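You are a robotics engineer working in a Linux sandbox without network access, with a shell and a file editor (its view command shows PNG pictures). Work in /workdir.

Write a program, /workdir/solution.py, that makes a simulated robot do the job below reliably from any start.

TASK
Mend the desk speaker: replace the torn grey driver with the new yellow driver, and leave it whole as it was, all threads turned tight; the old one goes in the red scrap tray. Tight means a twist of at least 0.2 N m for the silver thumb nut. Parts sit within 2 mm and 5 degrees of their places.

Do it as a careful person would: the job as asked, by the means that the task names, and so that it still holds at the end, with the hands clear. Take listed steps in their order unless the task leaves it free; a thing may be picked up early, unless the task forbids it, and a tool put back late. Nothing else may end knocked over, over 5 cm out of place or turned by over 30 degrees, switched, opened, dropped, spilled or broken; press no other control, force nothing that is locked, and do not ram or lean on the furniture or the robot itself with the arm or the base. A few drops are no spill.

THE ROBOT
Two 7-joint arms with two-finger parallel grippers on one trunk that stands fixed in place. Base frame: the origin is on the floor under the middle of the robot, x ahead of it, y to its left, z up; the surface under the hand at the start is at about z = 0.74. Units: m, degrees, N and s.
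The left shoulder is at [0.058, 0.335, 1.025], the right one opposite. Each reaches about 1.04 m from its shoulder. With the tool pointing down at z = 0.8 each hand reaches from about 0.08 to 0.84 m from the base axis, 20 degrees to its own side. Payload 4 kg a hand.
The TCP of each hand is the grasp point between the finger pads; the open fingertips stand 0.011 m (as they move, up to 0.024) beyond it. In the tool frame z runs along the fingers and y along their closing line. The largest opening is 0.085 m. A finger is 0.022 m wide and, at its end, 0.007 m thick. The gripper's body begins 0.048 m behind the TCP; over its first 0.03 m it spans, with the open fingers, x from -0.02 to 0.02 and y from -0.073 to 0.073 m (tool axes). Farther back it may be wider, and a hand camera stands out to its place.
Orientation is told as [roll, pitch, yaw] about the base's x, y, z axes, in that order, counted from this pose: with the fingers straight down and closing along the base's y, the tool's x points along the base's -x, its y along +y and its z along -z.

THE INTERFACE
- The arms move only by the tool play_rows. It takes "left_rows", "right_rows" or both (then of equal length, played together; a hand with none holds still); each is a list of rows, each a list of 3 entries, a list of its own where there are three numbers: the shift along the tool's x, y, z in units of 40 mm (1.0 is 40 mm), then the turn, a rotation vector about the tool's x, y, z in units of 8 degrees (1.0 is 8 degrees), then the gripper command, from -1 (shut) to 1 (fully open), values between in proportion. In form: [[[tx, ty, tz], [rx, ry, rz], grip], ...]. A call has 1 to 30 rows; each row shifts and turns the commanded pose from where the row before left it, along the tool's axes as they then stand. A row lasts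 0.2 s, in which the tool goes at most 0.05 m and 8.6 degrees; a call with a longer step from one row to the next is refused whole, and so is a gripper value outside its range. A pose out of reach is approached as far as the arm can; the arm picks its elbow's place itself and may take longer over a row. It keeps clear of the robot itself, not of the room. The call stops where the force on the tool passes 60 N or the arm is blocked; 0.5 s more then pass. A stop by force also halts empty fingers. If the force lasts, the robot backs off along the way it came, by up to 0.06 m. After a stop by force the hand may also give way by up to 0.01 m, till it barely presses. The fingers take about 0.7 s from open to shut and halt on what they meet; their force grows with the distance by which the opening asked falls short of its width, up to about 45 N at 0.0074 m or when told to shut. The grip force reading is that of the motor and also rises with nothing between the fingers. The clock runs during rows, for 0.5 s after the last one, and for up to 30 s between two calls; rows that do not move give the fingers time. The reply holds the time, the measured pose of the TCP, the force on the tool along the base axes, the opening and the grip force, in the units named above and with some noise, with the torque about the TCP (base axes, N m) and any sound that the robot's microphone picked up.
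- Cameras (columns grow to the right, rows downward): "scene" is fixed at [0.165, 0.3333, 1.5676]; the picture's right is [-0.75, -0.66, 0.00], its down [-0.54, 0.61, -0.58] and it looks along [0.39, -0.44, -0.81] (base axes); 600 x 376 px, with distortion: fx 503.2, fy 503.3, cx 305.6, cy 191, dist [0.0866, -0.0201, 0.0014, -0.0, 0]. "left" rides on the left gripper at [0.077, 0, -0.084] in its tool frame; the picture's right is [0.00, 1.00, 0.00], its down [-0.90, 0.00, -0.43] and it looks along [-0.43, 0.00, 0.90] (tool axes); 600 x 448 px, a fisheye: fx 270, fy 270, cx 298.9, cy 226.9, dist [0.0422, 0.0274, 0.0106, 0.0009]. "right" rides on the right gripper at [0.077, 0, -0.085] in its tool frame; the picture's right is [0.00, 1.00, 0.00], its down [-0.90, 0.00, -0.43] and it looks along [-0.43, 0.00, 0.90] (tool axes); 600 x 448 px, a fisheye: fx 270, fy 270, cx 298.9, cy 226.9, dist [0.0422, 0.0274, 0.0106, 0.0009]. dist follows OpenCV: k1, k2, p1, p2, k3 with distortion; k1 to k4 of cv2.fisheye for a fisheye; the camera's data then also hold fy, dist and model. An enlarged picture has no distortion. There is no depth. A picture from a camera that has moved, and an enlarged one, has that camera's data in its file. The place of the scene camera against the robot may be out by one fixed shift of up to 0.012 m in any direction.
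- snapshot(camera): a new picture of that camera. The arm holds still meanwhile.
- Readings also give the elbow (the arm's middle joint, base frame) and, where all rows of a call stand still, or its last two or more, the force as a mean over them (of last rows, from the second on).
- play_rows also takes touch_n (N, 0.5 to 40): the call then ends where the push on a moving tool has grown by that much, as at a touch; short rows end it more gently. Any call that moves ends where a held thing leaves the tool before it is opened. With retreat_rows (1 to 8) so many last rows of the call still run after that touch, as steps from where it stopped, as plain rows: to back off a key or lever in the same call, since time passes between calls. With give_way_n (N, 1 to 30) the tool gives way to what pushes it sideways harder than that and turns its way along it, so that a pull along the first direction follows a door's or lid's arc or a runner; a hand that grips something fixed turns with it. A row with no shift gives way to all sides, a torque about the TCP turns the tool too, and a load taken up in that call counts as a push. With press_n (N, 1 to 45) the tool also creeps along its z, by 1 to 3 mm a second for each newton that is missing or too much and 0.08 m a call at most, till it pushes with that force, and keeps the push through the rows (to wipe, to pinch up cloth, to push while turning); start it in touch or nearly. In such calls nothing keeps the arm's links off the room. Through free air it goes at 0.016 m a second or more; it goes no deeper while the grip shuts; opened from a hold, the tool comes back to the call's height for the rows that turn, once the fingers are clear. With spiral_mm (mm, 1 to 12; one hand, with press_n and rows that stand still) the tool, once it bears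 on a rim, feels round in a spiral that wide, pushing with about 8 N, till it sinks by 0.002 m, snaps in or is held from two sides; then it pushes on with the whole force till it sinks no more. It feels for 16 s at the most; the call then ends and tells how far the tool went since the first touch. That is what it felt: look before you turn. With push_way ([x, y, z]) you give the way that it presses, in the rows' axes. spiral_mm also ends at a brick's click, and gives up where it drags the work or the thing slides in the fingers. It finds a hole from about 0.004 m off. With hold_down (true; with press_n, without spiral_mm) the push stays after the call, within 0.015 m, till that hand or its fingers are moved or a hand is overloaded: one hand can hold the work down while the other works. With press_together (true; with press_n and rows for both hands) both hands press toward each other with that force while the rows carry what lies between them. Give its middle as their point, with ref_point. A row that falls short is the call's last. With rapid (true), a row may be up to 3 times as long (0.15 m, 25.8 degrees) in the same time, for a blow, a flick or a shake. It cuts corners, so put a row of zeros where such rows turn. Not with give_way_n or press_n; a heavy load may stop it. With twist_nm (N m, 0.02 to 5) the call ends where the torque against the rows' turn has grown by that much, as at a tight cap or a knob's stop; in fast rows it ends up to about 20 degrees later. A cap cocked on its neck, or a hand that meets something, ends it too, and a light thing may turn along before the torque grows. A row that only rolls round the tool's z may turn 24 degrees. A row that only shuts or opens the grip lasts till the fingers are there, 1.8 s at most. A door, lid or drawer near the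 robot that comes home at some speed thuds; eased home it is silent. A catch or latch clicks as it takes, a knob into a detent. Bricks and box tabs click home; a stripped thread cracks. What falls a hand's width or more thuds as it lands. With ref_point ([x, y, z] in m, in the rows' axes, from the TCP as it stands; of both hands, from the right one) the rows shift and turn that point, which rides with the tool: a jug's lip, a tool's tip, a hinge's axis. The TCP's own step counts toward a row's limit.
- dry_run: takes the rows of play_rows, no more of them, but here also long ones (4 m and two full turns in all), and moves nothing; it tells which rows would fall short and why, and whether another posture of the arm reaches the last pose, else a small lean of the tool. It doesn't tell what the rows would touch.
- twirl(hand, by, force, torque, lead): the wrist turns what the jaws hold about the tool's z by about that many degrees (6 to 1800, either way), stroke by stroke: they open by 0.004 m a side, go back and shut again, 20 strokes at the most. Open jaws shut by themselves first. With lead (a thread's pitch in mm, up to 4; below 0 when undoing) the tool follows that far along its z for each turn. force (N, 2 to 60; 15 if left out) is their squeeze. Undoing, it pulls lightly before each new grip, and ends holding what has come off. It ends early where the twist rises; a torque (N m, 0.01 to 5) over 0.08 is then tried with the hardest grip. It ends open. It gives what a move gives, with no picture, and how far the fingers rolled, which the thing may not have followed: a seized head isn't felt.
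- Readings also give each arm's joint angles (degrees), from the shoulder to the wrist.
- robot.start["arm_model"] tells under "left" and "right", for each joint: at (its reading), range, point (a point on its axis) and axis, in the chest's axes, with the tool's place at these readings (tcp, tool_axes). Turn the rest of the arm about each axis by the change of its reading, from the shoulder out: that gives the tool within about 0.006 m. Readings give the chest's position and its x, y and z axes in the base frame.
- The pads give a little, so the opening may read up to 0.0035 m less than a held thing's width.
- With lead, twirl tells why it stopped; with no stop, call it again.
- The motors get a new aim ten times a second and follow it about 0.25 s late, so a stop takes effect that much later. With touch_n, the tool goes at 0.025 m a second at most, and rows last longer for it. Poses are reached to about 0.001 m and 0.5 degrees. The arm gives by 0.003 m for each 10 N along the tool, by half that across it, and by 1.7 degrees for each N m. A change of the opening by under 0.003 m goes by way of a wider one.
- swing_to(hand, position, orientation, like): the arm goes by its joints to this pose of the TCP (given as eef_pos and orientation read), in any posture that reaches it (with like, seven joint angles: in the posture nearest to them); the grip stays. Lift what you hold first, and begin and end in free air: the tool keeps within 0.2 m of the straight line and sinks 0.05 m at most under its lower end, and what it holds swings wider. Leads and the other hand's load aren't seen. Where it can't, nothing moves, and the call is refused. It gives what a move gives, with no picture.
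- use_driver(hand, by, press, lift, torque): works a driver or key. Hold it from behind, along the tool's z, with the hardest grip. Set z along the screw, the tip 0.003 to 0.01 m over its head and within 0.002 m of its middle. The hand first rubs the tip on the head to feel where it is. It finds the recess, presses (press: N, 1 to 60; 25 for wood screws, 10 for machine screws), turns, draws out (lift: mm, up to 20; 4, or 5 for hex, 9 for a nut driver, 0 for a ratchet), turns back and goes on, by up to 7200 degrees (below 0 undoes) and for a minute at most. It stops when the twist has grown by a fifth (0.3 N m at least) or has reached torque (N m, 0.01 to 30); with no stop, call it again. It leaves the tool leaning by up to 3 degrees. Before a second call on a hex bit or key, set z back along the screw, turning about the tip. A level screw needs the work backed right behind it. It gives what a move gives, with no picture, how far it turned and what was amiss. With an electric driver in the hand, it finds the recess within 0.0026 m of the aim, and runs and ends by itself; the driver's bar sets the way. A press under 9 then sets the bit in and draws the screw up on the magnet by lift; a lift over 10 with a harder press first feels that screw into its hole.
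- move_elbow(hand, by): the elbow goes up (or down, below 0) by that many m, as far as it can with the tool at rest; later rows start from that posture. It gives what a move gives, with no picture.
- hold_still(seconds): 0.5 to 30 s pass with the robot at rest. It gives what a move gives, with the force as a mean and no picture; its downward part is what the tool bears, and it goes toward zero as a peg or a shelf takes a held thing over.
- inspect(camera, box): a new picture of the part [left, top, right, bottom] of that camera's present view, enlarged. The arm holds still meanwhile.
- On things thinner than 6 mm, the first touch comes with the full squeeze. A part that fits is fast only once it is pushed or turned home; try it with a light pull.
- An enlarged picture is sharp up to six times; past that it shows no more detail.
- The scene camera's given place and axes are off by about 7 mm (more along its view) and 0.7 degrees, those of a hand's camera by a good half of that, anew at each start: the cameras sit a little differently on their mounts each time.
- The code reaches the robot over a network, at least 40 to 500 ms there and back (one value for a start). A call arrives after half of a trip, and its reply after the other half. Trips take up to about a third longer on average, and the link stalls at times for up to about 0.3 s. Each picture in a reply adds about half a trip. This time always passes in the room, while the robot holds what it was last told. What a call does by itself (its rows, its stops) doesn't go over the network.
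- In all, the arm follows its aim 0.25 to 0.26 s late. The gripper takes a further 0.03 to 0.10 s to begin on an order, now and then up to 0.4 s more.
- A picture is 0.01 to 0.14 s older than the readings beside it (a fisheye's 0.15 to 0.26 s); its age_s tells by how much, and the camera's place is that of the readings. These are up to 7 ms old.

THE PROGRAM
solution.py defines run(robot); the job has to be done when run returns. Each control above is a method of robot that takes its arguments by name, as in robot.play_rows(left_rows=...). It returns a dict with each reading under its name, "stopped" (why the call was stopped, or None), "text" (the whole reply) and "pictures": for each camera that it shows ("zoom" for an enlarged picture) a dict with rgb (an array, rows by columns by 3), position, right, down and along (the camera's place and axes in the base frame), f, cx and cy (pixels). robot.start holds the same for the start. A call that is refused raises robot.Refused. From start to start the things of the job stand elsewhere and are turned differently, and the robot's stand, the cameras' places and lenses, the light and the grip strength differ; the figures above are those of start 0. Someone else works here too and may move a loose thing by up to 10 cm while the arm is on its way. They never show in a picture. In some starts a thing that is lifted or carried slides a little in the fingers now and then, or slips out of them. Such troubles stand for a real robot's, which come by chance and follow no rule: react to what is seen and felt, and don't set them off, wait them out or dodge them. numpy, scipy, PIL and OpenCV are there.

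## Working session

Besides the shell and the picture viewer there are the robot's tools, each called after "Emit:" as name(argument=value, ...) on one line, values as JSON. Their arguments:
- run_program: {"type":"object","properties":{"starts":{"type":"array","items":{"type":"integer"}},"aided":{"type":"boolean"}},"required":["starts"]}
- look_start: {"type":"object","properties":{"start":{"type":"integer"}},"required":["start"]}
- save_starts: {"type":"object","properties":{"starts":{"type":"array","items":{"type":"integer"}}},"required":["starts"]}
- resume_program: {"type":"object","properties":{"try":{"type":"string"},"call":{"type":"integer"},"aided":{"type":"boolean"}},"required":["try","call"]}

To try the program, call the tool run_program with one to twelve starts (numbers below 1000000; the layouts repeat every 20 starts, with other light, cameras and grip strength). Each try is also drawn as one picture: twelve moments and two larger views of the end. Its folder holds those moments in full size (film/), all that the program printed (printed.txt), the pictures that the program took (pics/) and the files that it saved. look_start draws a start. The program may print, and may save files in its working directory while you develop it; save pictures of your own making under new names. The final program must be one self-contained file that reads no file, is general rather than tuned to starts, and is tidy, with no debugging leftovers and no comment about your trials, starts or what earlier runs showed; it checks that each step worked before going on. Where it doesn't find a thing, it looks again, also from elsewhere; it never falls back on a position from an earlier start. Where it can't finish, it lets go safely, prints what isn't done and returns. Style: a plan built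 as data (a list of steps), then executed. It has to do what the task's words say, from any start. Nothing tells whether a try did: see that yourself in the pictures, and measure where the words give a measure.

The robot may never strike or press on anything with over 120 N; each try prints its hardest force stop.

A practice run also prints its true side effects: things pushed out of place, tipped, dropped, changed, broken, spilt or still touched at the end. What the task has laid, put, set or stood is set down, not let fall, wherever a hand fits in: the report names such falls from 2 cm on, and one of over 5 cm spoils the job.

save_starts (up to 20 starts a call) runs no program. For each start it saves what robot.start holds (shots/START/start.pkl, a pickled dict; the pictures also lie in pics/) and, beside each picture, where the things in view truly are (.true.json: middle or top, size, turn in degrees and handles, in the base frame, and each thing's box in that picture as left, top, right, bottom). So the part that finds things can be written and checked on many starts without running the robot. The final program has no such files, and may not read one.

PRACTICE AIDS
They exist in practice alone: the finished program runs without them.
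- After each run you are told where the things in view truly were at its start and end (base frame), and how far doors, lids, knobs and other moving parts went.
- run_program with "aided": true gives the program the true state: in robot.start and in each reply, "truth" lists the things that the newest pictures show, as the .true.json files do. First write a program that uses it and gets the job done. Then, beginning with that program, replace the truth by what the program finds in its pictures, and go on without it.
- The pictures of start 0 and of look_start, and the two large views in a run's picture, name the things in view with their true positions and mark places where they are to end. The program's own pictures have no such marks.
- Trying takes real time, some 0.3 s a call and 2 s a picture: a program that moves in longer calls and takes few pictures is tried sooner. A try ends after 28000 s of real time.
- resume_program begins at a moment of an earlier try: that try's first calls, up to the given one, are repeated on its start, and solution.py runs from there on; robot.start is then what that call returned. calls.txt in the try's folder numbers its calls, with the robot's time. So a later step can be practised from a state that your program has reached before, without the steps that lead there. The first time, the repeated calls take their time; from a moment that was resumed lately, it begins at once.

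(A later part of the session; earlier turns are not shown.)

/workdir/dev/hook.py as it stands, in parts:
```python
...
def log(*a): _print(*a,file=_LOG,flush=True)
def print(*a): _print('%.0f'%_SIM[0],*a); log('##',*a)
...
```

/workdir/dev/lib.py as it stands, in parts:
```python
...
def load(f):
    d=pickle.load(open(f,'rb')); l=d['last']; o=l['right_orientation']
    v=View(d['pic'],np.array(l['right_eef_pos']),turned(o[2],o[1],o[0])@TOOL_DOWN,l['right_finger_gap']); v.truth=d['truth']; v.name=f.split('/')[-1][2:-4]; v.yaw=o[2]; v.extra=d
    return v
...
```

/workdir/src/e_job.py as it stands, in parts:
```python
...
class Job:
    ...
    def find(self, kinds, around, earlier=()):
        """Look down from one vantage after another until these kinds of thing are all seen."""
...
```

```bash
cd /workdir && cat > dev/t_j7.py <<'E'
import re,glob,numpy as np,sys
import matplotlib; matplotlib.use('Agg')
R=[]
for f in glob.glob('/workdir/runs/02[2-9]_*/log.txt'):
    for l in open(f):
        m=re.match(r'\s*(\d+) (\S+)\s+([\d.]+) \[([^\]]+)\] y(-?\d+) e \[([^\]]+)\].* j7 (\S+) el (\S+)',l)
        if m and m.group(2) not in('stow_left_',):
            p=np.array(m.group(4).split(),float); b=np.degrees(np.arctan2(p[1]+.335,p[0]-.058)); e=np.array(m.group(6).split(),float)
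            R.append((m.group(2),b,np.hypot(p[1]+.335,p[0]-.058),int(m.group(5))-b,float(m.group(7)),float(m.group(8)),np.linalg.norm(e[:2]),p[2],f.split('/')[3]))
for names in (('travel',),('lower_over',),('stroke',),('grip_nut',)):
    print(names)
    for lo in range(-360,-110,15):
        x=[r for r in R if r[0] in names and lo<=r[3]<lo+15]
        if x: print('  rel',lo,len(x),'j7 %.0f %.0f %.0f'%tuple(np.percentile([r[4] for r in x],[0,50,100])),'el %.2f %.2f %.2f'%tuple(np.percentile([r[5] for r in x],[0,50,100])),'err %.1f %.1f'%tuple(np.percentile([r[6] for r in x],[50,100])))
E
sed -i '/matplotlib/d' dev/t_j7.py; python3 dev/t_j7.py; python3 - <<'E'
import pickle
d=pickle.load(open('/workdir/shots/12/start.pkl','rb'))
for j in d['arm_model']['right']['joints'] if 'joints' in d['arm_model']['right'] else d['arm_model']['right'].items(): print(j)
E
cat dev/t_wall.py | head -30
```

```text
('travel',)
  rel -360 77 j7 -176 -128 -100 el -0.33 -0.09 0.05 err 1.1 6.7
  rel -345 78 j7 -142 -123 -87 el -0.23 -0.16 -0.01 err 1.2 3.3
  rel -330 100 j7 -139 -111 -76 el -0.29 -0.08 0.05 err 1.1 4.8
  rel -315 141 j7 -144 -104 -71 el -0.26 -0.14 -0.01 err 0.9 4.1
  rel -300 62 j7 -122 -104 -47 el -0.27 -0.16 -0.01 err 1.1 3.6
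  rel -285 39 j7 -112 -83 -51 el -0.31 -0.19 -0.03 err 1.1 4.1
  rel -270 86 j7 -100 -78 -36 el -0.40 -0.28 -0.07 err 1.5 5.0
  rel -255 98 j7 -90 -60 -22 el -0.42 -0.27 0.01 err 1.2 68.9
  rel -240 36 j7 -102 -53 -20 el -0.40 -0.31 -0.14 err 1.3 73.5
  rel -225 19 j7 -91 -51 -22 el -0.43 -0.22 -0.07 err 1.3 3.9
  rel -210 30 j7 -94 -57 -2 el -0.35 -0.24 -0.11 err 1.3 3.5
  rel -195 221 j7 -67 -20 21 el -0.52 -0.35 -0.10 err 1.4 5.3
  rel -180 16 j7 -18 -14 26 el -0.36 -0.33 -0.24 err 1.0 3.0
  rel -165 47 j7 -29 -11 47 el -0.46 -0.38 -0.06 err 1.1 2.8
  rel -150 5 j7 -5 -4 53 el -0.42 -0.41 -0.25 err 0.9 1.5
  rel -135 90 j7 -9 12 31 el -0.54 -0.38 -0.23 err 1.1 3.9
('lower_over',)
  rel -360 97 j7 -176 -127 -98 el -0.33 -0.08 0.06 err 0.9 5.5
  rel -345 32 j7 -129 -123 -86 el -0.19 -0.14 0.00 err 0.8 1.8
  rel -330 76 j7 -131 -106 -70 el -0.25 -0.07 0.04 err 0.7 2.1
  rel -315 116 j7 -144 -101 -68 el -0.27 -0.13 0.01 err 0.9 2.2
  rel -300 48 j7 -122 -102 -36 el -0.24 -0.16 -0.00 err 0.6 2.1
  rel -285 32 j7 -114 -81 -45 el -0.28 -0.17 -0.02 err 0.9 2.2
  rel -270 53 j7 -99 -77 -44 el -0.41 -0.25 -0.08 err 0.8 2.4
  rel -255 57 j7 -80 -58 -45 el -0.32 -0.29 -0.02 err 0.9 3.2
  rel -240 18 j7 -96 -47 -19 el -0.40 -0.32 -0.16 err 0.8 1.7
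  rel -225 12 j7 -65 -31 -20 el -0.44 -0.34 -0.20 err 0.8 1.6
  rel -210 10 j7 -89 -58 -28 el -0.29 -0.17 -0.11 err 0.8 1.1
  rel -195 20 j7 -66 -42 -24 el -0.52 -0.21 -0.15 err 0.6 1.5
  rel -180 10 j7 -20 -20 -19 el -0.35 -0.32 -0.31 err 0.7 1.6
  rel -165 12 j7 -32 -30 -2 el -0.45 -0.41 -0.33 err 0.9 1.6
  rel -150 4 j7 -8 -5 -1 el -0.42 -0.38 -0.35 err 0.7 0.8
  rel -135 102 j7 -12 6 23 el -0.54 -0.39 -0.25 err 0.9 2.2
('stroke',)
  rel -360 409 j7 -177 -118 -105 el -0.34 -0.02 0.05 err 0.9 5.6
  rel -330 3 j7 -106 -106 -93 el -0.11 -0.10 -0.10 err 0.6 1.1
  rel -315 4 j7 -106 -97 -87 el -0.11 -0.09 -0.06 err 1.0 1.4
  rel -300 5 j7 -84 -84 -76 el -0.16 -0.12 -0.08 err 0.3 1.3
  rel -285 5 j7 -78 -75 -66 el -0.13 -0.12 -0.12 err 0.4 0.8
  rel -270 1 j7 -60 -60 -60 el -0.15 -0.15 -0.15 err 1.4 1.4
  rel -255 4 j7 -65 -52 -50 el -0.23 -0.23 -0.22 err 0.9 1.5
  rel -240 1 j7 -53 -53 -53 el -0.28 -0.28 -0.28 err 2.5 2.5
  rel -225 6 j7 -54 -50 -38 el -0.33 -0.32 -0.22 err 0.3 0.6
  rel -210 7 j7 -44 -36 -27 el -0.38 -0.34 -0.26 err 0.7 1.4
  rel -195 7 j7 -39 -31 -13 el -0.35 -0.33 -0.18 err 0.6 1.6
  rel -180 7 j7 -34 -20 10 el -0.41 -0.37 -0.26 err 0.3 0.5
  rel -165 15 j7 -21 -4 18 el -0.48 -0.33 -0.24 err 0.7 1.7
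  rel -150 49 j7 -12 14 29 el -0.42 -0.34 -0.29 err 0.7 2.2
  rel -135 701 j7 -14 2 40 el -0.59 -0.41 -0.24 err 0.9 3.7
('grip_nut',)
  rel -360 343 j7 -146 -120 -98 el -0.24 -0.01 0.06 err 0.8 4.5
  rel -300 31 j7 -96 -77 -43 el -0.28 -0.12 0.03 err 0.9 2.0
  rel -255 6 j7 -69 -57 -54 el -0.25 -0.22 -0.17 err 0.7 1.5
  rel -240 1 j7 -58 -58 -58 el -0.18 -0.18 -0.18 err 0.6 0.6
  rel -210 2 j7 -41 -39 -36 el -0.38 -0.36 -0.35 err 0.0 0.0
  rel -195 1 j7 -31 -31 -31 el -0.34 -0.34 -0.34 err 0.0 0.0
  rel -180 3 j7 -28 -17 -13 el -0.34 -0.28 -0.26 err 0.9 1.3
  rel -150 2 j7 9 13 17 el -0.37 -0.34 -0.30 err 0.1 0.1
  rel -135 183 j7 -13 3 28 el -0.55 -0.41 -0.23 err 0.9 5.1
('at', [115.55, -35.64, 75.52, 89.88, 34.82, 98.4, 142.63])
('range', [[-175.0, 175.0], [-126.0, 126.0], [-175.0, 175.0], [2.0, 145.0], [-175.0, 175.0], [-117.0, 117.0], [-175.0, 175.0]])
('point', [[0.06, -0.33, -0.1284], [0.0649, -0.3277, 0.0], [0.1235, -0.4355, 0.171], [0.1727, -0.5423, 0.3455], [0.333, -0.4134, 0.3799], [0.4162, -0.3498, 0.3955], [0.4164, -0.3496, 0.228]])
('axis', [[0.0, 0.0, 1.0], [-0.9022, -0.4313, 0.0], [-0.2513, 0.5257, -0.8127], [-0.565, 0.6021, 0.5642], [-0.7864, -0.5998, -0.1474], [-0.6064, 0.7952, -0.0007], [-0.0014, -0.0002, 1.0]])
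('slides', [False, False, False, False, False, False, False])
('tcp', [0.4166, -0.3495, 0.086])
('tool_axes', [[-1.0, 0.0006, -0.0014], [0.0006, 1.0, 0.0002], [0.0014, 0.0002, -1.0]])
from lib import *
m=np.zeros(6); ims=[]
for s in range(20):
    v=startview(s); xs=np.arange(.7,.1,-.002); ys=np.arange(-.1,-.9,-.002); P=np.dstack(np.broadcast_arrays(xs[:,None],ys,.74))
    c=chart(v,m,P); b=cv2.morphologyEx((c['bare']&c['seen']).astype(np.uint8),cv2.MORPH_OPEN,np.ones((9,9)))
    im=v.sample(v.project(P,m)).clip(0,255).astype(np.uint8); out=[]
    for x in (.36,.55):
        i=int((.7-x)/.002); j=np.flatnonzero(b[i]).max(); out.append(round(ys[j],3)); cv2.line(im,(j+85,i-15),(j+85,i+15),(255,0,0),2)
    cv2.circle(im,(int((-.1+.41)/.002),int((.7-.25)/.002)),25,(0,255,0)); cv2.putText(im,str(s),(4,24),0,.9,(0,255,0),2)
    print(s,out,truth(v,'cabinet')['centre'][:2],'front',round(xs[np.flatnonzero(b.any(1)).max()],3), pickle.load(open(f'../shots/{s}/start.pkl','rb'))['right_elbow']); ims.append(im)
sheet(ims,5,360)
```

```bash
cd /workdir && python3 - <<'E'
import pickle
for s in list(range(20))+list(range(100,120)):
    d=pickle.load(open(f'/workdir/shots/{s}/start.pkl','rb'))
    print(s,d['right_joint angles'],d['right_eef_pos'],d['right_elbow'],'|',d['left_joint angles'],d['left_eef_pos'][1], d['chest position'])
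E
grep -h "stow_left_" runs/02*/log.txt | cut -c1-200 | sort -u | awk '{print $4,$5,$6,$NF,$(NF-1)}' | head -30
```

```text
0 [-20.5, 29.2, -56.6, 80.2, 24.2, 83.3, 144.5] [0.4964, -0.2214, 1.0513] [0.2445, -0.4094, 1.3978] | [-25.5, 35.8, -69.9, 82.5, 33.5, 84.6, 136.2] 0.2216 [0.0002, -0.0002, 1.0249]
1 [33.7, 27.8, 65.1, 88.6, -25.5, 79.9, -146.6] [0.4942, -0.3903, 1.027] [0.2351, -0.2235, 1.3941] | [2.4, 47.1, -69.1, 57.2, 44.0, 98.5, 125.0] 0.0698 [-0.0001, 0.0001, 1.0248]
2 [10.1, 20.2, -29.1, 73.1, 9.7, 89.0, 142.2] [0.4456, -0.1136, 1.1072] [0.2025, -0.3114, 1.4203] | [-34.6, 27.2, -70.1, 77.7, 25.5, 92.1, 147.8] 0.2718 [-0.0002, 0.0002, 1.0248]
3 [-43.3, 38.7, -85.8, 92.2, 38.8, 85.6, 135.2] [0.4594, -0.2906, 1.0278] [0.2379, -0.5148, 1.3538] | [10.9, 35.6, -30.2, 68.0, 17.3, 80.7, 140.9] 0.0897 [-0.0001, 0.0001, 1.0248]
4 [11.9, 20.3, -26.2, 76.3, 8.8, 85.4, 142.6] [0.4463, -0.1101, 1.0866] [0.2037, -0.3061, 1.4229] | [-18.4, 29.0, -55.2, 77.6, 23.5, 85.2, 144.7] 0.2146 [0.0, 0.0002, 1.0248]
5 [35.3, 18.3, 60.1, 87.7, -15.9, 83.1, -154.5] [0.4617, -0.3859, 1.0737] [0.1778, -0.2563, 1.4214] | [29.5, 39.6, -9.8, 46.3, 6.3, 94.4, 143.4] 0.0107 [0.0, -0.0002, 1.0247]
6 [30.9, 22.1, 61.7, 91.4, -19.7, 78.4, -147.0] [0.4663, -0.4156, 1.038] [0.2044, -0.2522, 1.4146] | [41.2, 21.6, -7.1, 83.5, 2.7, 75.1, 131.5] 0.0009 [-0.0001, 0.0001, 1.0248]
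7 [-35.6, 19.6, -74.7, 86.0, 18.9, 88.7, 141.4] [0.4061, -0.2156, 1.1088] [0.1628, -0.419, 1.4245] | [8.9, 20.9, -29.4, 81.7, 10.3, 80.0, 141.5] 0.1153 [-0.0, 0.0, 1.0248]
8 [20.1, 3.1, 29.6, 92.8, -1.5, 84.5, -170.4] [0.396, -0.3721, 1.1051] [0.0872, -0.3256, 1.4452] | [22.2, 23.4, -16.8, 75.7, 6.7, 81.9, 141.3] 0.0727 [-0.0, 0.0001, 1.0248]
9 [33.4, 25.0, 67.1, 91.3, -23.4, 79.2, -143.8] [0.4714, -0.4136, 1.0332] [0.2181, -0.2363, 1.4036] | [30.6, 38.7, -4.3, 41.0, 2.8, 100.4, 146.5] 0.025 [-0.0002, -0.0001, 1.0247]
10 [-14.5, 25.2, 30.8, 77.2, -12.8, 81.0, -135.1] [0.459, -0.5962, 1.0441] [0.2358, -0.3792, 1.4025] | [49.6, 36.3, 10.0, 49.1, -5.9, 95.0, 137.9] -0.072 [-0.0001, 0.0, 1.0247]
11 [-31.8, 30.3, -68.6, 83.8, 28.2, 84.8, 143.5] [0.4797, -0.2556, 1.0566] [0.2312, -0.4482, 1.3918] | [19.1, 24.1, -20.9, 79.5, 8.5, 77.9, 139.8] 0.0764 [0.0001, 0.0002, 1.0249]
12 [115.5, -35.6, 75.5, 89.9, 34.8, 98.4, 142.6] [0.4168, -0.3494, 1.1108] [0.1748, -0.5423, 1.3698] | [19.8, 24.6, -20.5, 79.5, 8.6, 77.4, 139.5] 0.0725 [-0.0001, 0.0001, 1.0248]
13 [37.2, 32.5, 66.0, 85.1, -29.8, 81.6, -150.2] [0.5227, -0.3466, 1.018] [0.249, -0.1946, 1.3759] | [20.9, 22.1, -17.2, 74.5, 6.4, 84.3, 142.5] 0.083 [-0.0001, -0.0002, 1.0248]
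14 [-30.6, 26.1, 15.6, 77.4, -7.0, 77.5, -133.8] [0.4347, -0.6465, 1.0238] [0.2192, -0.429, 1.4035] | [32.0, 24.3, -23.5, 79.9, 9.7, 77.7, 124.3] -0.0137 [0.0, 0.0001, 1.0251]
15 [0.1, 32.5, 43.3, 74.6, -21.9, 81.2, -138.1] [0.5249, -0.5389, 1.0172] [0.2911, -0.3356, 1.3769] | [27.7, 22.3, -24.3, 87.8, 9.5, 71.9, 126.7] 0.0184 [-0.0001, -0.0, 1.0249]
16 [-41.6, 26.0, -88.6, 87.5, 26.1, 91.5, 133.9] [0.4002, -0.2269, 1.1077] [0.1865, -0.4578, 1.4064] | [-10.3, 26.5, -41.1, 79.6, 17.3, 80.2, 149.3] 0.2059 [-0.0001, -0.0001, 1.0247]
17 [121.7, -35.5, 83.9, 94.3, 35.3, 89.9, 140.9] [0.436, -0.3249, 1.0651] [0.1961, -0.5274, 1.3694] | [21.7, 36.5, -18.7, 53.8, 11.0, 91.2, 143.3] 0.0505 [0.0002, 0.0, 1.0248]
18 [-3.6, 27.8, 41.9, 75.0, -18.3, 83.8, -135.9] [0.4887, -0.5624, 1.0497] [0.2605, -0.3513, 1.3949] | [26.0, 21.7, -26.0, 87.2, 9.7, 73.2, 126.8] 0.0226 [-0.0, 0.0001, 1.0247]
19 [-0.7, 31.2, -37.7, 74.7, 18.8, 80.2, 144.0] [0.5219, -0.1515, 1.0256] [0.2778, -0.3414, 1.3863] | [-24.3, 38.7, -73.4, 81.2, 36.9, 86.7, 132.7] 0.2109 [-0.0001, 0.0, 1.025]
100 [-26.7, 30.1, -61.4, 86.2, 26.7, 79.4, 143.6] [0.4868, -0.2418, 1.0274] [0.2403, -0.4309, 1.3942] | [138.0, -45.8, 83.9, 90.9, 45.6, 93.7, 126.9] 0.2674 [0.0001, 0.0001, 1.0248]
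101 [25.2, 34.3, 64.1, 81.2, -30.7, 83.3, -141.6] [0.5313, -0.4237, 1.0198] [0.2819, -0.2327, 1.3715] | [17.1, 23.7, -23.6, 77.8, 9.4, 80.4, 139.5] 0.0802 [-0.0001, 0.0001, 1.0246]
102 [2.1, 21.2, -37.8, 82.5, 13.0, 80.7, 139.9] [0.4423, -0.1261, 1.0595] [0.2098, -0.3317, 1.4199] | [-12.9, 27.8, -46.7, 78.4, 20.1, 82.2, 146.9] 0.2048 [-0.0001, -0.0, 1.0248]
103 [-32.0, 26.2, -61.9, 86.1, 23.2, 81.5, 149.1] [0.473, -0.2675, 1.0519] [0.2092, -0.4305, 1.4052] | [0.4, 32.1, -38.4, 72.6, 19.5, 81.7, 142.8] 0.1421 [0.0001, 0.0001, 1.0249]
104 [-10.4, 17.9, -47.5, 83.0, 13.2, 84.8, 143.2] [0.4285, -0.1666, 1.0903] [0.1802, -0.3584, 1.4257] | [-11.5, 16.5, -23.7, 92.6, 6.9, 72.3, 166.6] 0.2833 [-0.0, -0.0001, 1.0248]
105 [18.3, 24.5, 55.3, 87.1, -20.3, 79.0, -141.5] [0.4783, -0.4681, 1.0343] [0.2312, -0.2843, 1.4063] | [52.5, 24.2, 6.0, 79.9, -2.5, 76.0, 133.5] -0.03 [-0.0001, 0.0, 1.0248]
106 [24.7, 13.7, 58.2, 87.5, -11.6, 85.2, -146.2] [0.4234, -0.4628, 1.0958] [0.1564, -0.2934, 1.4338] | [41.9, 20.6, -4.5, 85.6, 1.6, 73.9, 133.4] 0.0116 [0.0001, -0.0, 1.0249]
107 [-17.2, 31.3, -55.3, 80.6, 25.6, 81.3, 142.0] [0.5037, -0.2043, 1.0327] [0.262, -0.397, 1.3869] | [2.9, 12.5, -23.9, 88.5, 5.1, 80.0, 152.8] 0.1843 [-0.0001, -0.0001, 1.0249]
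108 [37.0, 28.3, 71.2, 86.0, -26.8, 84.6, -145.5] [0.4913, -0.3862, 1.0511] [0.2288, -0.2131, 1.3919] | [24.3, 18.3, -25.2, 84.9, 7.8, 78.6, 130.1] 0.0421 [0.0001, -0.0001, 1.0248]
109 [32.9, 32.2, 65.8, 86.3, -29.6, 80.6, -145.5] [0.5163, -0.383, 1.0137] [0.2581, -0.2151, 1.3806] | [24.6, 37.1, -15.2, 45.0, 9.2, 98.7, 144.6] 0.045 [0.0001, 0.0, 1.0249]
110 [41.2, 15.7, 77.4, 88.3, -15.3, 88.2, -143.7] [0.4148, -0.4394, 1.1075] [0.1582, -0.2598, 1.4281] | [36.3, 50.2, -15.9, 36.5, 12.2, 94.3, 134.2] -0.0853 [-0.0, 0.0, 1.0248]
111 [-47.2, 38.0, -88.4, 92.6, 38.0, 86.9, 136.8] [0.4502, -0.305, 1.0383] [0.2243, -0.5248, 1.3606] | [13.4, 23.7, -27.4, 80.8, 10.9, 78.1, 138.9] 0.0904 [0.0, -0.0002, 1.0249]
112 [-52.1, 35.7, -91.4, 90.8, 35.7, 90.1, 140.4] [0.4374, -0.3223, 1.0652] [0.1985, -0.5282, 1.372] | [24.4, 20.7, -26.2, 89.5, 9.4, 72.0, 127.9] 0.0349 [-0.0001, -0.0, 1.0249]
113 [-37.3, 40.3, -75.3, 82.4, 38.8, 86.4, 143.4] [0.5159, -0.3084, 1.0249] [0.2678, -0.498, 1.3473] | [25.5, 23.4, -13.8, 65.1, 5.4, 92.1, 141.9] 0.0645 [0.0, 0.0, 1.0248]
114 [-8.6, 28.2, 36.3, 74.5, -16.4, 82.5, -136.2] [0.4886, -0.5773, 1.0413] [0.2582, -0.3677, 1.3941] | [47.9, 25.2, -0.5, 84.6, 0.2, 70.1, 131.6] -0.0251 [0.0, 0.0, 1.0248]
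115 [26.9, 29.0, 63.7, 82.9, -25.9, 83.9, -143.5] [0.5048, -0.4241, 1.0447] [0.2508, -0.2421, 1.3899] | [26.3, 20.4, -24.2, 87.3, 8.5, 74.1, 128.5] 0.0306 [-0.0002, 0.0, 1.0246]
116 [-25.8, 30.7, -60.6, 87.2, 27.1, 77.9, 143.0] [0.4881, -0.2392, 1.0173] [0.2456, -0.4293, 1.389] | [15.3, 22.5, -25.3, 74.1, 9.4, 85.4, 140.3] 0.0887 [-0.0, 0.0001, 1.0249]
117 [112.7, -31.8, 80.3, 93.2, 31.3, 92.2, 147.4] [0.4153, -0.3512, 1.0923] [0.1527, -0.523, 1.3897] | [31.0, 16.9, -14.6, 87.7, 4.3, 76.0, 133.9] 0.0483 [0.0, -0.0, 1.0248]
118 [38.8, 10.7, 64.5, 93.7, -9.8, 81.7, -153.2] [0.412, -0.4188, 1.0812] [0.1314, -0.2844, 1.4353] | [51.7, 22.7, 6.2, 80.0, -2.4, 77.5, 134.5] -0.0178 [-0.0, -0.0, 1.0249]
119 [-6.7, 18.6, -43.3, 86.3, 12.8, 80.2, 142.7] [0.4313, -0.1592, 1.0633] [0.1891, -0.3509, 1.4223] | [-6.4, 14.4, -37.8, 84.3, 8.8, 84.2, 148.6] 0.1794 [-0.0, 0.0, 1.0248]
[0.3306 0.4206 1.0784] 0.5483 el
[0.3311 0.4201 1.0783] 0.5473 el
[0.3308 0.4206 1.0782] 0.5473 el
[0.3295 0.4176 1.0798] 0.4703 el
[0.3299 0.4178 1.0798] 0.4711 el
[0.3308 0.4179 1.0799] 0.5353 el
[0.3308 0.418 1.0805] 0.5363 el
[0.33 0.4195 1.0817] 0.5911 el
[0.3306 0.4198 1.0818] 0.5891 el
[0.3308 0.4202 1.0817] 0.5891 el
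[0.3251 0.4203 1.078 0.483 el
[0.3254 0.4201 1.0787] 0.483 el
[0.3303 0.4182 1.0821] 0.4512 el
[0.3303 0.4183 1.0815] 0.4512 el
[0.3306 0.4183 1.0813] 0.4502 el
[0.3294 0.421 1.0819] 0.454 el
[0.3304 0.4196 1.0822] 0.4576 el
[0.3308 0.4203 1.0821] 0.4566 el
[0.3266 0.419 1.0807] 0.5756 el
[0.3291 0.4194 1.0813] 0.4984 el
[0.3297 0.4196 1.0815] 0.4974 el
[0.3299 0.4197 1.0816] 0.4974 el
[0.3284 0.4214 1.081 0.4874 el
[0.3269 0.4191 1.081 0.5756 el
[0.33 0.4186 1.0812] 0.4978 el
[0.3302 0.4184 1.0801] 0.5912 el
[0.3308 0.4197 1.0773] 0.5967 el
[0.328 0.4194 1.0802] 0.4888 el
[0.3282 0.4194 1.0796] 0.4888 el
[0.3286 0.4195 1.0796] 0.4888 el
```

```bash
cd /workdir/dev && python3 - <<'E'
from lib import *
for f in sorted(glob.glob('../runs/027_start9/z_2[1-9]*.pkl'))[:6]:
    v=load(f); print(v.name,[(t['centre'],t['foot_top_z'],t['yaw'],t['tilt']) for t in v.truth if 'silver thumb' in t['name'] and t['centre'][2]>.8])
E
cd ..; for s in 0 4 5 6 7 11; do echo; echo "#### $s"; awk '/== start nut inner/,/== withdraw/' runs/027_start$s/log.txt | grep -E "comes_off|==" | cut -c1-130; done
```

```text
212_above_seat []
214_above_lying []
219_insert [([0.374, -0.201, 0.87], [0.863, 0.878], 28.0, 1)]
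250_find [([0.377, -0.2, 0.849], [0.842, 0.856], -161.0, 0)]
252_above_seat [([0.377, -0.2, 0.849], [0.842, 0.856], -161.0, 0)]
281_above_lying [([0.378, -0.199, 0.847], [0.84, 0.854], -102.0, 0)]

#### 0
== start nut inner nut sim 489 real 725
232 comes_off   526.7 [ 0.5113 -0.0785  0.8685] y-321 e [ 0.1  0.  -2. ] [-0.1 -0.1 -0.3] F [-3.3, -4.9, 0.1] T -0.04 g 0.0254 12.
233 comes_off   528.3 [ 0.5113 -0.0784  0.8685] y-321 e [ 0.1  0.1 -4. ] [-0.1  0.  -0.2] F [-3.6, -2.5, -1.8] T 0.02 g 0.0254 12.
234 comes_off   529.7 [ 0.5124 -0.0771  0.8704] y-321 e [ 1.2  1.4 -4.1] [ 0.1 -0.3  0.2] F [-0.4, -0.3, -8.3] T 0.02 g 0.0254 12.
235 comes_off   530.6 [ 0.5129 -0.0781  0.8698] y-321 e [ 1.7  0.4 -2.7] [ 0.2 -0.4  0.1] F [0.1, -3.3, -5.9] T 0.0 g 0.0254 11.7 
== run down inner nut sim 531 real 789
== start nut outer nut sim 598 real 895
265 comes_off   655.0 [0.5191 0.019  0.8686] y-313 e [ 0.  0. -2.] [-0.1  0.2  0.2] F [0.5, 0.9, 0.3] T -0.01 g 0.0256 12.8 j7 -17
266 comes_off   656.5 [0.5188 0.0187 0.8695] y-313 e [-0.3 -0.3 -3.1] [0.1 0.2 0.2] F [0.0, -0.4, -2.1] T 0.02 g 0.0256 12.2 j7 -1
267 comes_off   657.9 [0.5188 0.0175 0.8714] y-313 e [-0.3 -1.5 -3.2] [-0.   0.3  0.2] F [0.7, -1.3, -3.2] T 0.01 g 0.0256 11.9 j7
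268 comes_off   659.4 [0.519  0.0171 0.8736] y-313 e [-0.1 -1.9 -3. ] [0.1 0.4 0.2] F [-0.1, -2.0, -8.1] T 0.02 g 0.0256 12.3 j7 -
269 comes_off   660.3 [0.5186 0.0185 0.8718] y-313 e [-0.5 -0.5 -2.8] [-0.1  0.2  0.2] F [-0.7, -0.4, -8.0] T 0.04 g 0.0256 12.3 j
== level outer nut and inner nut sim 660 real 1011
== tighten outer nut sim 775 real 1228
== tighten inner nut sim 814 real 1317
== check inner nut sim 847 real 1377
== check outer nut sim 848 real 1381
== withdraw sim 851 real 1384

#### 4
== start nut inner nut sim 422 real 688
219 comes_off   457.9 [ 0.448  -0.0418  0.869 ] y-313 e [-0.1  0.  -2. ] [ 0.   0.  -0.2] F [-2.7, -2.5, 0.5] T -0.02 g 0.0253 12.
220 comes_off   459.2 [ 0.448  -0.0418  0.869 ] y-313 e [-0.1  0.  -4. ] [ 0.   0.  -0.2] F [-2.8, -1.2, -2.5] T 0.01 g 0.0253 12.
221 comes_off   460.6 [ 0.4493 -0.0407  0.8704] y-313 e [ 1.2  1.1 -4.6] [ 0.1 -0.2 -0.1] F [-1.0, 1.7, -8.5] T 0.02 g 0.0253 12.8
222 comes_off   461.3 [ 0.4498 -0.0415  0.8698] y-313 e [ 1.7  0.3 -3.2] [ 0.1 -0.2 -0.1] F [0.7, -0.4, -5.8] T -0.02 g 0.0253 12.
== run down inner nut sim 461 real 749
== start nut outer nut sim 522 real 847
251 comes_off   557.8 [0.4119 0.0463 0.8691] y-303 e [ 0.   0.1 -2. ] [-0.2 -0.3  0.2] F [-1.3, -1.9, 0.0] T -0.02 g 0.0253 15.0 j
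252 comes_off   559.1 [0.4119 0.0463 0.8692] y-303 e [ 0.   0.1 -3.9] [-0.2 -0.2  0.1] F [-0.3, -2.9, -4.3] T -0.02 g 0.0253 15.0 
253 comes_off   560.5 [0.4123 0.0471 0.8711] y-303 e [ 0.4  0.9 -4. ] [ 0.2 -0.   0.2] F [0.9, -2.0, -9.2] T 0.03 g 0.0253 14.3 j7
254 comes_off   561.3 [0.4128 0.0486 0.87  ] y-303 e [ 0.9  2.4 -3.1] [ 0.2 -0.2  0.3] F [1.3, -0.2, -6.5] T 0.04 g 0.0253 14.6 j7
== level outer nut and inner nut sim 561 real 930
== tighten outer nut sim 665 real 1124
== tighten inner nut sim 699 real 1206
== check inner nut sim 731 real 1275
== check outer nut sim 733 real 1279
== withdraw sim 735 real 1282

#### 5
== start nut inner nut sim 469 real 728
224 comes_off   511.9 [ 0.3943 -0.2416  0.8683] y-334 e [-0.1  0.  -1.9] [ 0.2 -0.   0.2] F [-0.7, -3.2, -0.7] T -0.02 g 0.0252 11
225 comes_off   513.4 [ 0.3957 -0.2411  0.8693] y-334 e [ 1.3  0.5 -2.9] [ 0.3 -0.2  0.4] F [-0.8, -0.3, -5.4] T 0.02 g 0.0248 11.
226 comes_off   515.0 [ 0.3955 -0.2412  0.8694] y-334 e [ 1.1  0.4 -0.8] [ 0.4 -0.3  0.3] F [1.1, -1.2, -2.7] T -0.07 g 0.0248 10.
== run down inner nut sim 515 real 811
== start nut outer nut sim 575 real 900
255 comes_off   612.0 [ 0.3524 -0.1575  0.8676] y-319 e [-0.8 -0.6 -2. ] [-0.1  0.2  0.1] F [1.0, 3.8, -0.1] T 0.01 g 0.0255 11.1 
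256 comes_off   613.5 [ 0.351  -0.1589  0.8677] y-319 e [-2.2 -2.  -3.9] [-0.2  0.4  0.1] F [-0.5, 3.1, -0.3] T 0.0 g 0.0255 10.4 
257 comes_off   615.0 [ 0.3511 -0.1596  0.8698] y-319 e [-2.1 -2.7 -3.8] [-0.3  0.4  0.1] F [0.8, -1.3, -4.0] T 0.04 g 0.0255 10.4
258 comes_off   616.4 [ 0.3503 -0.1591  0.8721] y-319 e [-2.9 -2.2 -3.5] [-0.3  0.4  0.1] F [0.6, -1.8, -9.1] T 0.04 g 0.0255 11.5
259 comes_off   617.3 [ 0.3502 -0.1571  0.87  ] y-319 e [-3.  -0.2 -3.6] [-0.3  0.4  0.1] F [-0.8, 1.3, -4.9] T 0.02 g 0.0255 11.5
== level outer nut and inner nut sim 617 real 983
== tighten outer nut sim 742 real 1259
== tighten inner nut sim 777 real 1333
== check inner nut sim 819 real 1415
== check outer nut sim 821 real 1418
== withdraw sim 823 real 1422

#### 6
== start nut inner nut sim 445 real 696
221 comes_off   480.7 [ 0.4404 -0.2652  0.8693] y-339 e [-0.1  0.1 -2. ] [ 0.  -0.1 -0.2] F [-3.0, -0.4, -1.8] T -0.01 g 0.0262 14
222 comes_off   482.1 [ 0.4416 -0.2654  0.8702] y-339 e [ 1.1 -0.1 -3.1] [-0.1 -0.4 -0. ] F [-0.9, 0.4, -6.8] T 0.01 g 0.0262 14.1
223 comes_off   482.9 [ 0.4416 -0.2662  0.8697] y-339 e [ 1.1 -0.9 -1.6] [ 0.1 -0.4 -0.1] F [-2.4, -2.1, -4.6] T -0.03 g 0.0262 14
== run down inner nut sim 483 real 753
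== start nut outer nut sim 544 real 852
252 comes_off   580.3 [ 0.4787 -0.179   0.869 ] y-330 e [ 0.1  0.  -2. ] [ 0.   0.1 -0. ] F [-2.1, 1.9, 1.6] T -0.03 g 0.0255 12.3
253 comes_off   581.7 [ 0.4803 -0.1793  0.8696] y-330 e [ 1.7 -0.3 -3.4] [0.1 0.  0. ] F [0.5, -0.2, -3.5] T -0.01 g 0.0255 12.8 j
254 comes_off   583.1 [ 0.48   -0.18    0.8707] y-330 e [ 1.4 -1.  -4.3] [0.1 0.  0. ] F [-1.2, -1.7, -5.1] T -0.01 g 0.0255 12.8 
255 comes_off   584.1 [ 0.4797 -0.1791  0.8701] y-330 e [ 1.1 -0.1 -2.9] [ 0.2 -0.2  0. ] F [-0.5, -0.5, -3.2] T 0.04 g 0.0255 12.
== level outer nut and inner nut sim 584 real 923
== tighten outer nut sim 684 real 1110
== tighten inner nut sim 718 real 1183
== check inner nut sim 760 real 1273
== check outer nut sim 762 real 1276
== withdraw sim 764 real 1280

#### 7
== start nut inner nut sim 483 real 750
221 comes_off   522.2 [ 0.404  -0.1141  0.8694] y-317 e [-0.1  0.  -2.1] [ 0.1 -0.   0.2] F [-3.9, -0.4, 0.1] T 0.01 g 0.0257 13.5
222 comes_off   523.7 [ 0.4057 -0.1133  0.8707] y-317 e [ 1.6  0.8 -2.8] [-0.  -0.3  0.3] F [0.0, -2.3, -5.2] T 0.01 g 0.0257 13.8
223 comes_off   524.6 [ 0.4069 -0.1139  0.8698] y-317 e [ 2.8  0.2 -1.7] [ 0.2 -0.4  0.3] F [-0.9, -3.3, 0.0] T 0.02 g 0.0257 14.2
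== run down inner nut sim 525 real 815
== start nut outer nut sim 589 real 917
253 comes_off   634.7 [ 0.4187 -0.0214  0.8694] y-309 e [ 0.  0. -2.] [-0.1 -0.   0. ] F [-3.3, -4.1, -4.0] T 0.03 g 0.0253 10.4 j
254 comes_off   636.2 [ 0.4208 -0.0182  0.8714] y-309 e [ 2.1  3.2 -2. ] [ 0.3 -0.3  0.3] F [0.2, -1.8, -9.0] T -0.02 g 0.0253 10.
255 comes_off   637.2 [ 0.4211 -0.017   0.8704] y-309 e [ 2.4  4.4 -1. ] [ 0.3 -0.4  0.3] F [-1.0, -0.3, -6.9] T -0.02 g 0.0253 10
== level outer nut and inner nut sim 637 real 1013
== tighten outer nut sim 744 real 1225
== tighten inner nut sim 790 real 1331
== check inner nut sim 837 real 1424
== check outer nut sim 839 real 1427
== withdraw sim 841 real 1431

#### 11
== start nut inner nut sim 445 real 700
221 comes_off   489.9 [ 0.3729 -0.1473  0.8678] y-319 e [-0.1 -0.1 -2. ] [ 0.1 -0.3 -0. ] F [0.7, 0.9, -0.3] T 0.0 g 0.0251 11.0 j
222 comes_off   491.5 [ 0.3733 -0.1466  0.8695] y-319 e [ 0.3  0.6 -2.3] [ 0.1 -0.2 -0. ] F [-0.1, 0.3, -3.6] T 0.0 g 0.0251 10.7 
223 comes_off   492.9 [ 0.3734 -0.1468  0.8715] y-319 e [ 0.4  0.4 -2.3] [ 0.1 -0.3 -0. ] F [1.0, 0.0, -3.0] T -0.02 g 0.0251 10.7
229 comes_off   519.7 [ 0.374  -0.1449  0.8705] y-319 e [ 1.8 -0.5 -1.6] [-0.  -0.3 -0. ] F [-4.4, 0.5, -0.9] T -0.01 g 0.025 12.0
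230 comes_off   521.1 [ 0.3761 -0.1456  0.871 ] y-319 e [ 3.9 -1.2 -3.1] [-0.2 -0.3 -0.1] F [-3.4, -2.2, -4.3] T 0.0 g 0.025 11.9 
231 comes_off   522.6 [ 0.3773 -0.1442  0.8734] y-319 e [ 5.1  0.2 -2.7] [ 0.  -0.6 -0. ] F [-0.1, -1.0, -7.2] T -0.01 g 0.025 11.
232 comes_off   523.4 [ 0.3767 -0.145   0.8724] y-319 e [ 4.5 -0.6 -1.7] [ 0.  -0.6 -0. ] F [-2.2, -1.7, -5.4] T -0.01 g 0.025 11.
== run down inner nut sim 523 real 829
== start nut outer nut sim 587 real 931
261 comes_off   625.1 [ 0.447  -0.0873  0.869 ] y-318 e [ 0.  -0.1 -1.9] [0.4 0.1 0. ] F [-0.9, -2.0, -0.6] T -0.02 g 0.0251 10.7 
262 comes_off   626.6 [ 0.4474 -0.0871  0.8704] y-318 e [ 0.4  0.1 -2.5] [ 0.4 -0.   0. ] F [-1.1, -1.3, -4.6] T -0.03 g 0.0251 10
263 comes_off   628.2 [ 0.4475 -0.0871  0.8705] y-318 e [ 0.5  0.1 -0.4] [ 0.6 -0.2  0. ] F [2.1, 1.9, -0.3] T -0.01 g 0.0251 10.2
== level outer nut and inner nut sim 628 real 1007
== tighten outer nut sim 782 real 1313
== tighten inner nut sim 816 real 1384
== check inner nut sim 857 real 1465
== check outer nut sim 859 real 1468
== withdraw sim 861 real 1472
```

```bash
cd /workdir; for s in 0 4 5 6 7 9 11; do echo "#### $s"; awk '/== level/,/== withdraw/' runs/027_start$s/log.txt | python3 -c "
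import sys,re
o=[]
for l in sys.stdin:
    if l.startswith('=='): o.append('\n'+l.split(' sim')[0]); continue
    m=re.match(r'\s*(\d+) (\S+).* y(-?\d+) .*F \[(.*)\] T (\S+)',l)
    if m and m.group(2)=='tighten': o.append(m.group(5))
    elif m and m.group(2)=='stroke': o.append('[%s%s]'%(m.group(3),'*' if 'STOP' in l else ''))
    elif 'fit' in l and 'thumb' in l: o.append(l[l.find('moved'):].strip())
print(' '.join(o))
"; done
```

```text
#### 0

== level outer nut and inner nut [-313] [-313] [-313] [-313] [-313] [-313] [-313] [-313] [-114*] [-93] [-320] [-130*] [-100] 
== tighten outer nut [-268*] 0.05 0.02 -0.01 0.04 0.06 0.07 0.1 0.13 0.19 0.18 0.16 0.23 0.26 0.21 0.31 0.43 0.43 0.02 
== tighten inner nut [-101*] 0.1 0.1 0.2 0.2 0.09 0.18 0.18 0.25 0.21 0.35 0.21 0.31 0.32 -0.03 
== check inner nut moved [0.8 0.3 0. ] share 0.86 err [1.3 0.6] z 0.84 yaw 100.0 tilt 0 
== check outer nut moved [0.8 0.3 0. ] share 0.81 err [ 1.2 -0.2] z 0.84 yaw 63.0 tilt 0 
== withdraw
#### 4

== level outer nut and inner nut [-303] [-303] [-303] [-303] [-303] [-303] [-303] [-303] [-146*] [-83] [-313] [-141*] [-96] 
== tighten outer nut [-261*] 0.09 0.03 0.0 0.06 0.06 0.07 0.06 0.11 0.19 0.15 0.19 0.27 0.24 0.23 0.4 0.33 -0.04 
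== tighten inner nut [-101*] 0.13 0.11 0.12 0.15 0.19 0.24 0.15 0.21 0.34 0.27 0.27 0.11 0.13 -0.02 0.11 0.23 0.33 -0.01 
== check inner nut moved [ 0.8 -0.2  0. ] share 0.78 err [0.4 0.3] z 0.84 yaw 44.0 tilt 0 
== check outer nut moved [0.7 0.  0. ] share 0.69 err [ 1.4 -0.3] z 0.84 yaw 50.0 tilt 0 
== withdraw
#### 5

== level outer nut and inner nut [-319] [-319] [-319] [-319] [-319] [-319] [-319] [-319] [-319] [-198*] [-99] [-335] [-189*] [-144] 
== tighten outer nut [-286*] 0.05 0.06 0.09 0.08 0.16 0.07 0.01 0.13 0.1 0.23 0.18 0.22 0.17 0.36 0.37 -0.01 
== tighten inner nut [-116*] 0.01 0.07 0.06 0.14 0.16 0.1 0.14 0.15 0.15 0.2 0.17 0.24 0.29 0.3 0.25 0.23 0.12 0.04 0.06 0.2 0.15 0.35 -0.03 
== check inner nut moved [-0.1 -0.   0. ] share 0.77 err [-0.8  0.7] z 0.84 yaw 40.0 tilt 0 
== check outer nut moved [ 0.2 -0.3  0. ] share 0.61 err [ 0.3 -0.8] z 0.84 yaw 126.0 tilt 0 
== withdraw
#### 6

== level outer nut and inner nut [-330] [-330] [-330] [-330] [-330] [-330] [-330] [-330] [-172*] [-110] [-340] [-193*] [-148] 
== tighten outer nut [-274*] 0.06 0.13 0.17 0.14 0.17 0.21 0.25 0.25 0.35 0.23 0.18 0.22 0.11 0.13 0.24 0.4 0.0 
== tighten inner nut [-120*] 0.12 0.15 0.13 0.18 0.14 0.21 0.21 0.21 0.31 0.41 0.17 0.15 0.07 0.0 0.17 0.26 0.21 0.18 0.13 0.08 0.09 0.17 0.01 
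== check inner nut moved [ 0.2 -0.2  0. ] share 0.77 err [-0.1  0.2] z 0.84 yaw 87.0 tilt 0 
== check outer nut moved [ 0.5 -0.2  0. ] share 0.67 err [ 0.6 -0.6] z 0.84 yaw 51.0 tilt 0 
== withdraw
#### 7

== level outer nut and inner nut [-309] [-309] [-309] [-309] [-309] [-309] [-309] [-309] [-128*] [-89] [-317] [-126*] [-97] 
== tighten outer nut [-252*] 0.07 0.06 0.01 0.03 0.13 0.11 0.18 0.15 0.21 0.23 0.25 0.16 0.08 0.11 0.17 0.24 0.23 0.35 0.3 0.2 0.14 0.03 -0.01 
== tighten inner nut [-99*] 0.14 0.06 0.11 0.16 0.25 0.17 0.2 0.28 0.18 0.31 0.33 0.13 0.18 0.19 0.01 0.19 0.25 0.22 0.26 0.17 0.13 -0.05 0.01 
== check inner nut moved [-0.  0.  0.] share 0.80 err [-0.1  0.5] z 0.84 yaw 75.0 tilt 0 
== check outer nut moved [ 0.3 -0.3  0. ] share 0.55 err [-0.2  0.3] z 0.84 yaw 151.0 tilt 0 
== withdraw
#### 9

== level outer nut and inner nut [-321] [-321] [-321] [-321] [-321] [-170*] [-101] [-327] [-171*] [-126] 
== tighten outer nut [-272*] 0.07 0.07 0.07 0.1 0.1 0.09 0.14 0.17 0.23 0.26 0.27 0.28 0.23 0.26 0.16 0.11 0.12 0.2 0.28 0.48 0.2 0.26 0.01 
== tighten inner nut [-112*] 0.09 0.1 0.12 0.12 0.09 0.17 0.11 0.24 0.16 0.2 0.2 0.28 0.31 0.11 0.28 0.1 0.02 0.19 0.18 0.36 0.29 0.2 0.02 
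== check inner nut moved [ 0.2 -0.1  0. ] share 0.64 err [ 0.5 -0.1] z 0.84 yaw -11.0 tilt 0 
== check outer nut moved [ 0.4 -0.5  0. ] share 0.45 err [ 0.2 -0.4] z 0.84 yaw -20.0 tilt 0 
== withdraw
#### 11

== level outer nut and inner nut [-317] [-317] [-317] [-317] [-317] [-317] [-316*] [-96] [-110*] [-99] [-99] [-317] [-317] [-228*] [-97] [-319] [-256*] [-211] 
== tighten outer nut [-249*] 0.06 0.06 0.07 0.09 0.03 0.04 0.09 0.11 0.14 0.08 0.22 0.23 0.24 0.32 0.4 0.0 
== tighten inner nut [-104*] 0.04 0.12 0.09 0.09 0.15 0.11 0.1 0.24 0.11 0.17 0.24 0.3 0.23 0.38 0.27 0.29 0.01 0.01 0.04 0.35 0.01 
== check inner nut moved [0.6 0.2 0. ] share 0.69 err [0.3 0.2] z 0.84 yaw -35.0 tilt 0 
== check outer nut moved [ 0.5 -0.2  0. ] share 0.84 err [ 0.3 -0.1] z 0.84 yaw -53.0 tilt 0 
== withdraw
```

```bash
cd /workdir; for d in runs/0[12]*; do if [ -f $d/log.txt ] && grep -q -i -E "left the|no longer|slipped|leaves" $d/log.txt; then echo "### $d"; grep -n -i -B3 -E "STOP.*(left|no longer|slip|leaves)" $d/log.txt | cut -c1-250 | head -24; fi; done | head -150
```

```text
### runs/020_start1
31- 16 lift         26.6 [ 0.4466 -0.3354  0.7911] y-316 e [-0.   0.3  0.5] [ 0.  -0.   0.1] F [-0.3, -0.4, 0.9] T 0.05 g 0.0562 48.8 j7 -88.7 el -0.1897  
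32-      view 017_held lens [-0.1 -0.9 -0.1]
33-      view 018_shuffle lens [-0.1 -0.9 -0.1]
34: 19 travel       28.8 [ 0.4462 -0.2722  0.9218] y-315 e [  -5.8 -136.6   -0.7] [ 0.3 -0.1 -0.3] F [0.0, 2.0, 0.1] T -0.01 g 0.0 36.5 j7 -111.4 el -0.1707 STOP  the held thing left the tool; the commanded pose is now the 
35:## shuffle new driver: stopped in row 7 (right hand): the held thing left the tool; the commanded pose is now the measured one
### runs/020_start3
46- 28 lift         44.6 [ 0.3805 -0.0196  0.7907] y-271 e [-0.3  0.2  0.2] [0.  0.  0.2] F [0.7, -0.4, -0.2] T 0.0 g 0.0558 45.0 j7 -91.9 el -0.0311  
47-      view 029_held lens [ 1.1 -0.1 -0.1]
48-      view 030_shuffle lens [ 1.1 -0.1 -0.1]
49: 31 travel       47.1 [ 0.4285 -0.0683  0.923 ] y-271 e [-61.7  73.6   0.5] [-0.2 -0.1  0.2] F [3.8, -4.3, -0.4] T 0.03 g 0.0 14.5 j7 -94.9 el -0.0892 STOP  the held thing left the tool; the commanded pose is now the 
50-      > heard: thud
51:## shuffle new driver: stopped in row 7 (right hand): the held thing left the tool; the commanded pose is now the measured one
### runs/021_start1
175-138 lower_over  329.5 [0.5088 0.1054 0.8054] y-146 e [-0.6 -0.4 -0.3] [-0.3  0.1  0.2] F [-1.2, 0.2, -0.1] T -0.02 g 0.0693 0.0 j7 -20.7 el -0.1265  
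176-139 lower_over  330.7 [0.5095 0.1054 0.7943] y-146 e [ 0.1 -0.4 -0.2] [-0.3  0.1  0.2] F [-0.8, -0.3, -0.4] T -0.05 g 0.0693 0.1 j7 -20.8 el -0.1277  
177-140 lift        332.8 [0.5095 0.1051 0.7943] y-146 e [ 0.1 -0.6 -0.2] [ 0.   0.1 -0.3] F [-0.5, -0.1, 0.3] T 0.01 g 0.056 49.3 j7 -21.1 el -0.1294  
178:141 travel      335.1 [0.5112 0.1008 0.9233] y-146 e [ 0.3 -0.4  0.8] [ 0.2  0.2 -0.2] F [-0.1, -0.9, -0.3] T -0.02 g 0.0001 40.2 j7 -18.5 el -0.1457 STOP  the held thing left the tool; the commanded pose is now the 
179:## scrap old driver: stopped in row 8 (right hand): the held thing left the tool; the commanded pose is now the measured one
### runs/022_start13
140-116 lift        320.3 [ 0.4495 -0.1251  0.8369] y-300 e [-0.  -0.3  0.4] [-0.1  0.  -0.1] F [0.2, 0.3, -0.3] T 0.01 g 0.06 42.0 j7 -117.5 el -0.1202  
141-117 pull        323.3 [ 0.4495 -0.1248  0.8734] y-300 e [-0.   0.  -0.2] [-0.1  0.1 -0.1] F [0.1, 0.4, 0.0] T 0.03 g 0.06 42.6 j7 -120.4 el -0.1287  
142-      view 118_remove lens [-0.4  0.7 -0.4]
143:119 travel      327.1 [ 0.3401 -0.0299  0.7982] y-260 e [ 0.1  0.1 27.6] [-0.4 -0.3 -0.2] F [0.4, 0.0, 0.4] T 0.01 g 0.0 14.9 j7 -100.9 el -0.0987 STOP  the held thing left the tool; the commanded pose is now the 
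144:## remove clamp plate: stopped in row 13 (right hand): the held thing left the tool; the commanded pose is now the measured one
### runs/022_start3
55- 41 pull        117.8 [ 0.4897 -0.1872  0.8768] y-111 e [0.  1.  0.1] [0.2 0.  0. ] F [0.7, 1.8, 0.6] T 0.03 g 0.0255 15.1 j7 -1.5 el -0.4823  
56- 42 lift        118.9 [ 0.4893 -0.1877  0.8773] y-111 e [-0.4  0.2  0.6] [ 0.2 -0.1  0. ] F [1.6, 1.1, 1.0] T -0.01 g 0.0255 43.1 j7 -1.6 el -0.4837  
57- 43 pull        120.7 [ 0.4894 -0.1882  0.8808] y-111 e [-0.3 -0.3  0.2] [ 0.2  0.  -0.1] F [-0.3, -0.5, 0.7] T 0.01 g 0.0255 42.5 j7 -1.3 el -0.4818  
58: 44 travel      125.4 [ 0.3987 -0.3101  0.8479] y-280 e [-1.3 -0.1 70.3] [-0.2  0.4 -0.1] F [1.3, 0.1, 0.5] T 0.01 g 0.0 36.4 j7 -72.8 el -0.2184 STOP  the held thing left the tool; the commanded pose is now the 
59-      > heard: thud
60:## unscrew inner nut: stopped in row 17 (right hand): the held thing left the tool; the commanded pose is now the measured one
### runs/025_start14
194-158 lower_over  380.7 [ 0.4572 -0.469   0.8007] y-243 e [ 0.2  0.6 -1. ] [ 0.1  0.  -0.1] F [-0.8, -0.1, 0.9] T -0.04 g 0.0696 0.1 j7 -30.8 el -0.3825  
195-159 lower_over  381.9 [ 0.458  -0.4695  0.7912] y-243 e [1.  0.1 0.7] [ 0.1  0.  -0.1] F [0.1, 0.2, 0.3] T 0.0 g 0.0696 0.1 j7 -30.4 el -0.3807  
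196-160 lift        383.7 [ 0.4579 -0.4695  0.7916] y-243 e [0.6 0.1 0.9] [ 0.1  0.  -0.1] F [0.9, -0.5, 0.1] T 0.01 g 0.0556 47.9 j7 -30.4 el -0.3821  
197:161 travel      386.1 [ 0.3999 -0.3493  0.921 ] y-242 e [ 14.4 -23.2   8.5] [-0.2 -0.2 -0.2] F [-0.3, -0.1, -0.5] T 0.0 g 0.0 38.3 j7 -53.7 el -0.3195 STOP  the held thing left the tool; the commanded pose is now the 
198:## install new driver: stopped in row 9 (right hand): the held thing left the tool; the commanded pose is now the measured one
--
225-178 travel      419.2 [ 0.4004 -0.3446  0.8262] y-242 e [0.5 4.7 2.5] [-0.   0.1 -0.1] F [-1.6, 0.6, 9.7] T 0.03 g 0.0697 2.8 j7 -54.7 el -0.3273  
226-      view 179_above_lying lens [ 0.2 -0.7 -0.1]
227-      search new driver []
228:180 travel      420.5 [ 0.4012 -0.3466  0.8425] y-243 e [ -68.8    2.7 -197.5] [  0.1  -0.3 -55.6] F [-1.3, 0.0, 2.8] T -0.02 g 0.0694 0.8 j7 -54.6 el -0.3273 STOP  the held thing left the tool; the commanded pose is now the 
229:## install new driver: stopped in row 3 (right hand): the held thing left the tool; the commanded pose is now the measured one
--
235-184 travel      428.5 [ 0.3982 -0.3495  0.8259] y-242 e [-1.7 -0.2  2.2] [-0.1  0.2  0.1] F [-2.4, -0.5, 16.8] T 0.02 g 0.0705 6.1 j7 -52.9 el -0.3304  
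236-      view 185_above_lying lens [ 0.4 -0.6 -0.1]
237-      search new driver []
238:186 travel      429.9 [ 0.3965 -0.3496  0.839 ] y-242 e [ -73.5   -0.3 -201. ] [  0.1   0.1 -55.2] F [-0.7, 0.5, 0.3] T -0.01 g 0.0693 0.0 j7 -52.9 el -0.3279 STOP  the held thing left the tool; the commanded pose is now the 
239:## install new driver: stopped in row 3 (right hand): the held thing left the tool; the commanded pose is now the measured one
### runs/025_start2
104- 87 comes_off   277.7 [0.4617 0.0485 0.8775] y-86 e [ 0.4 -0.5  0.8] [ 0.   0.  -0.1] F [-0.1, 0.3, -0.7] T 0.01 g 0.0256 18.4 j7 16.6 el -0.2505  
105- 88 lift        279.0 [0.4617 0.0485 0.8774] y-86 e [ 0.4 -0.5  0.7] [-0.1 -0.  -0.1] F [0.7, -0.2, -0.1] T -0.01 g 0.0256 47.8 j7 16.6 el -0.2505  
106- 89 lift        280.7 [0.4615 0.0487 0.8824] y-86 e [ 0.2 -0.3  1.8] [ 0.   0.  -0.1] F [-0.2, -0.2, 0.6] T 0.02 g 0.0256 47.2 j7 16.8 el -0.2503  
107: 90 travel      285.8 [0.5604 0.0915 0.7783] y-150 e [0.4 1.5 0.7] [ 0.   0.1 -0.1] F [-0.1, -0.2, -1.4] T 0.0 g 0.0001 38.1 j7 -15.3 el -0.116 STOP  the held thing left the tool; the commanded pose is now the 
108:## unscrew outer nut: stopped in row 16 (right hand): the held thing left the tool; the commanded pose is now the measured one
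```

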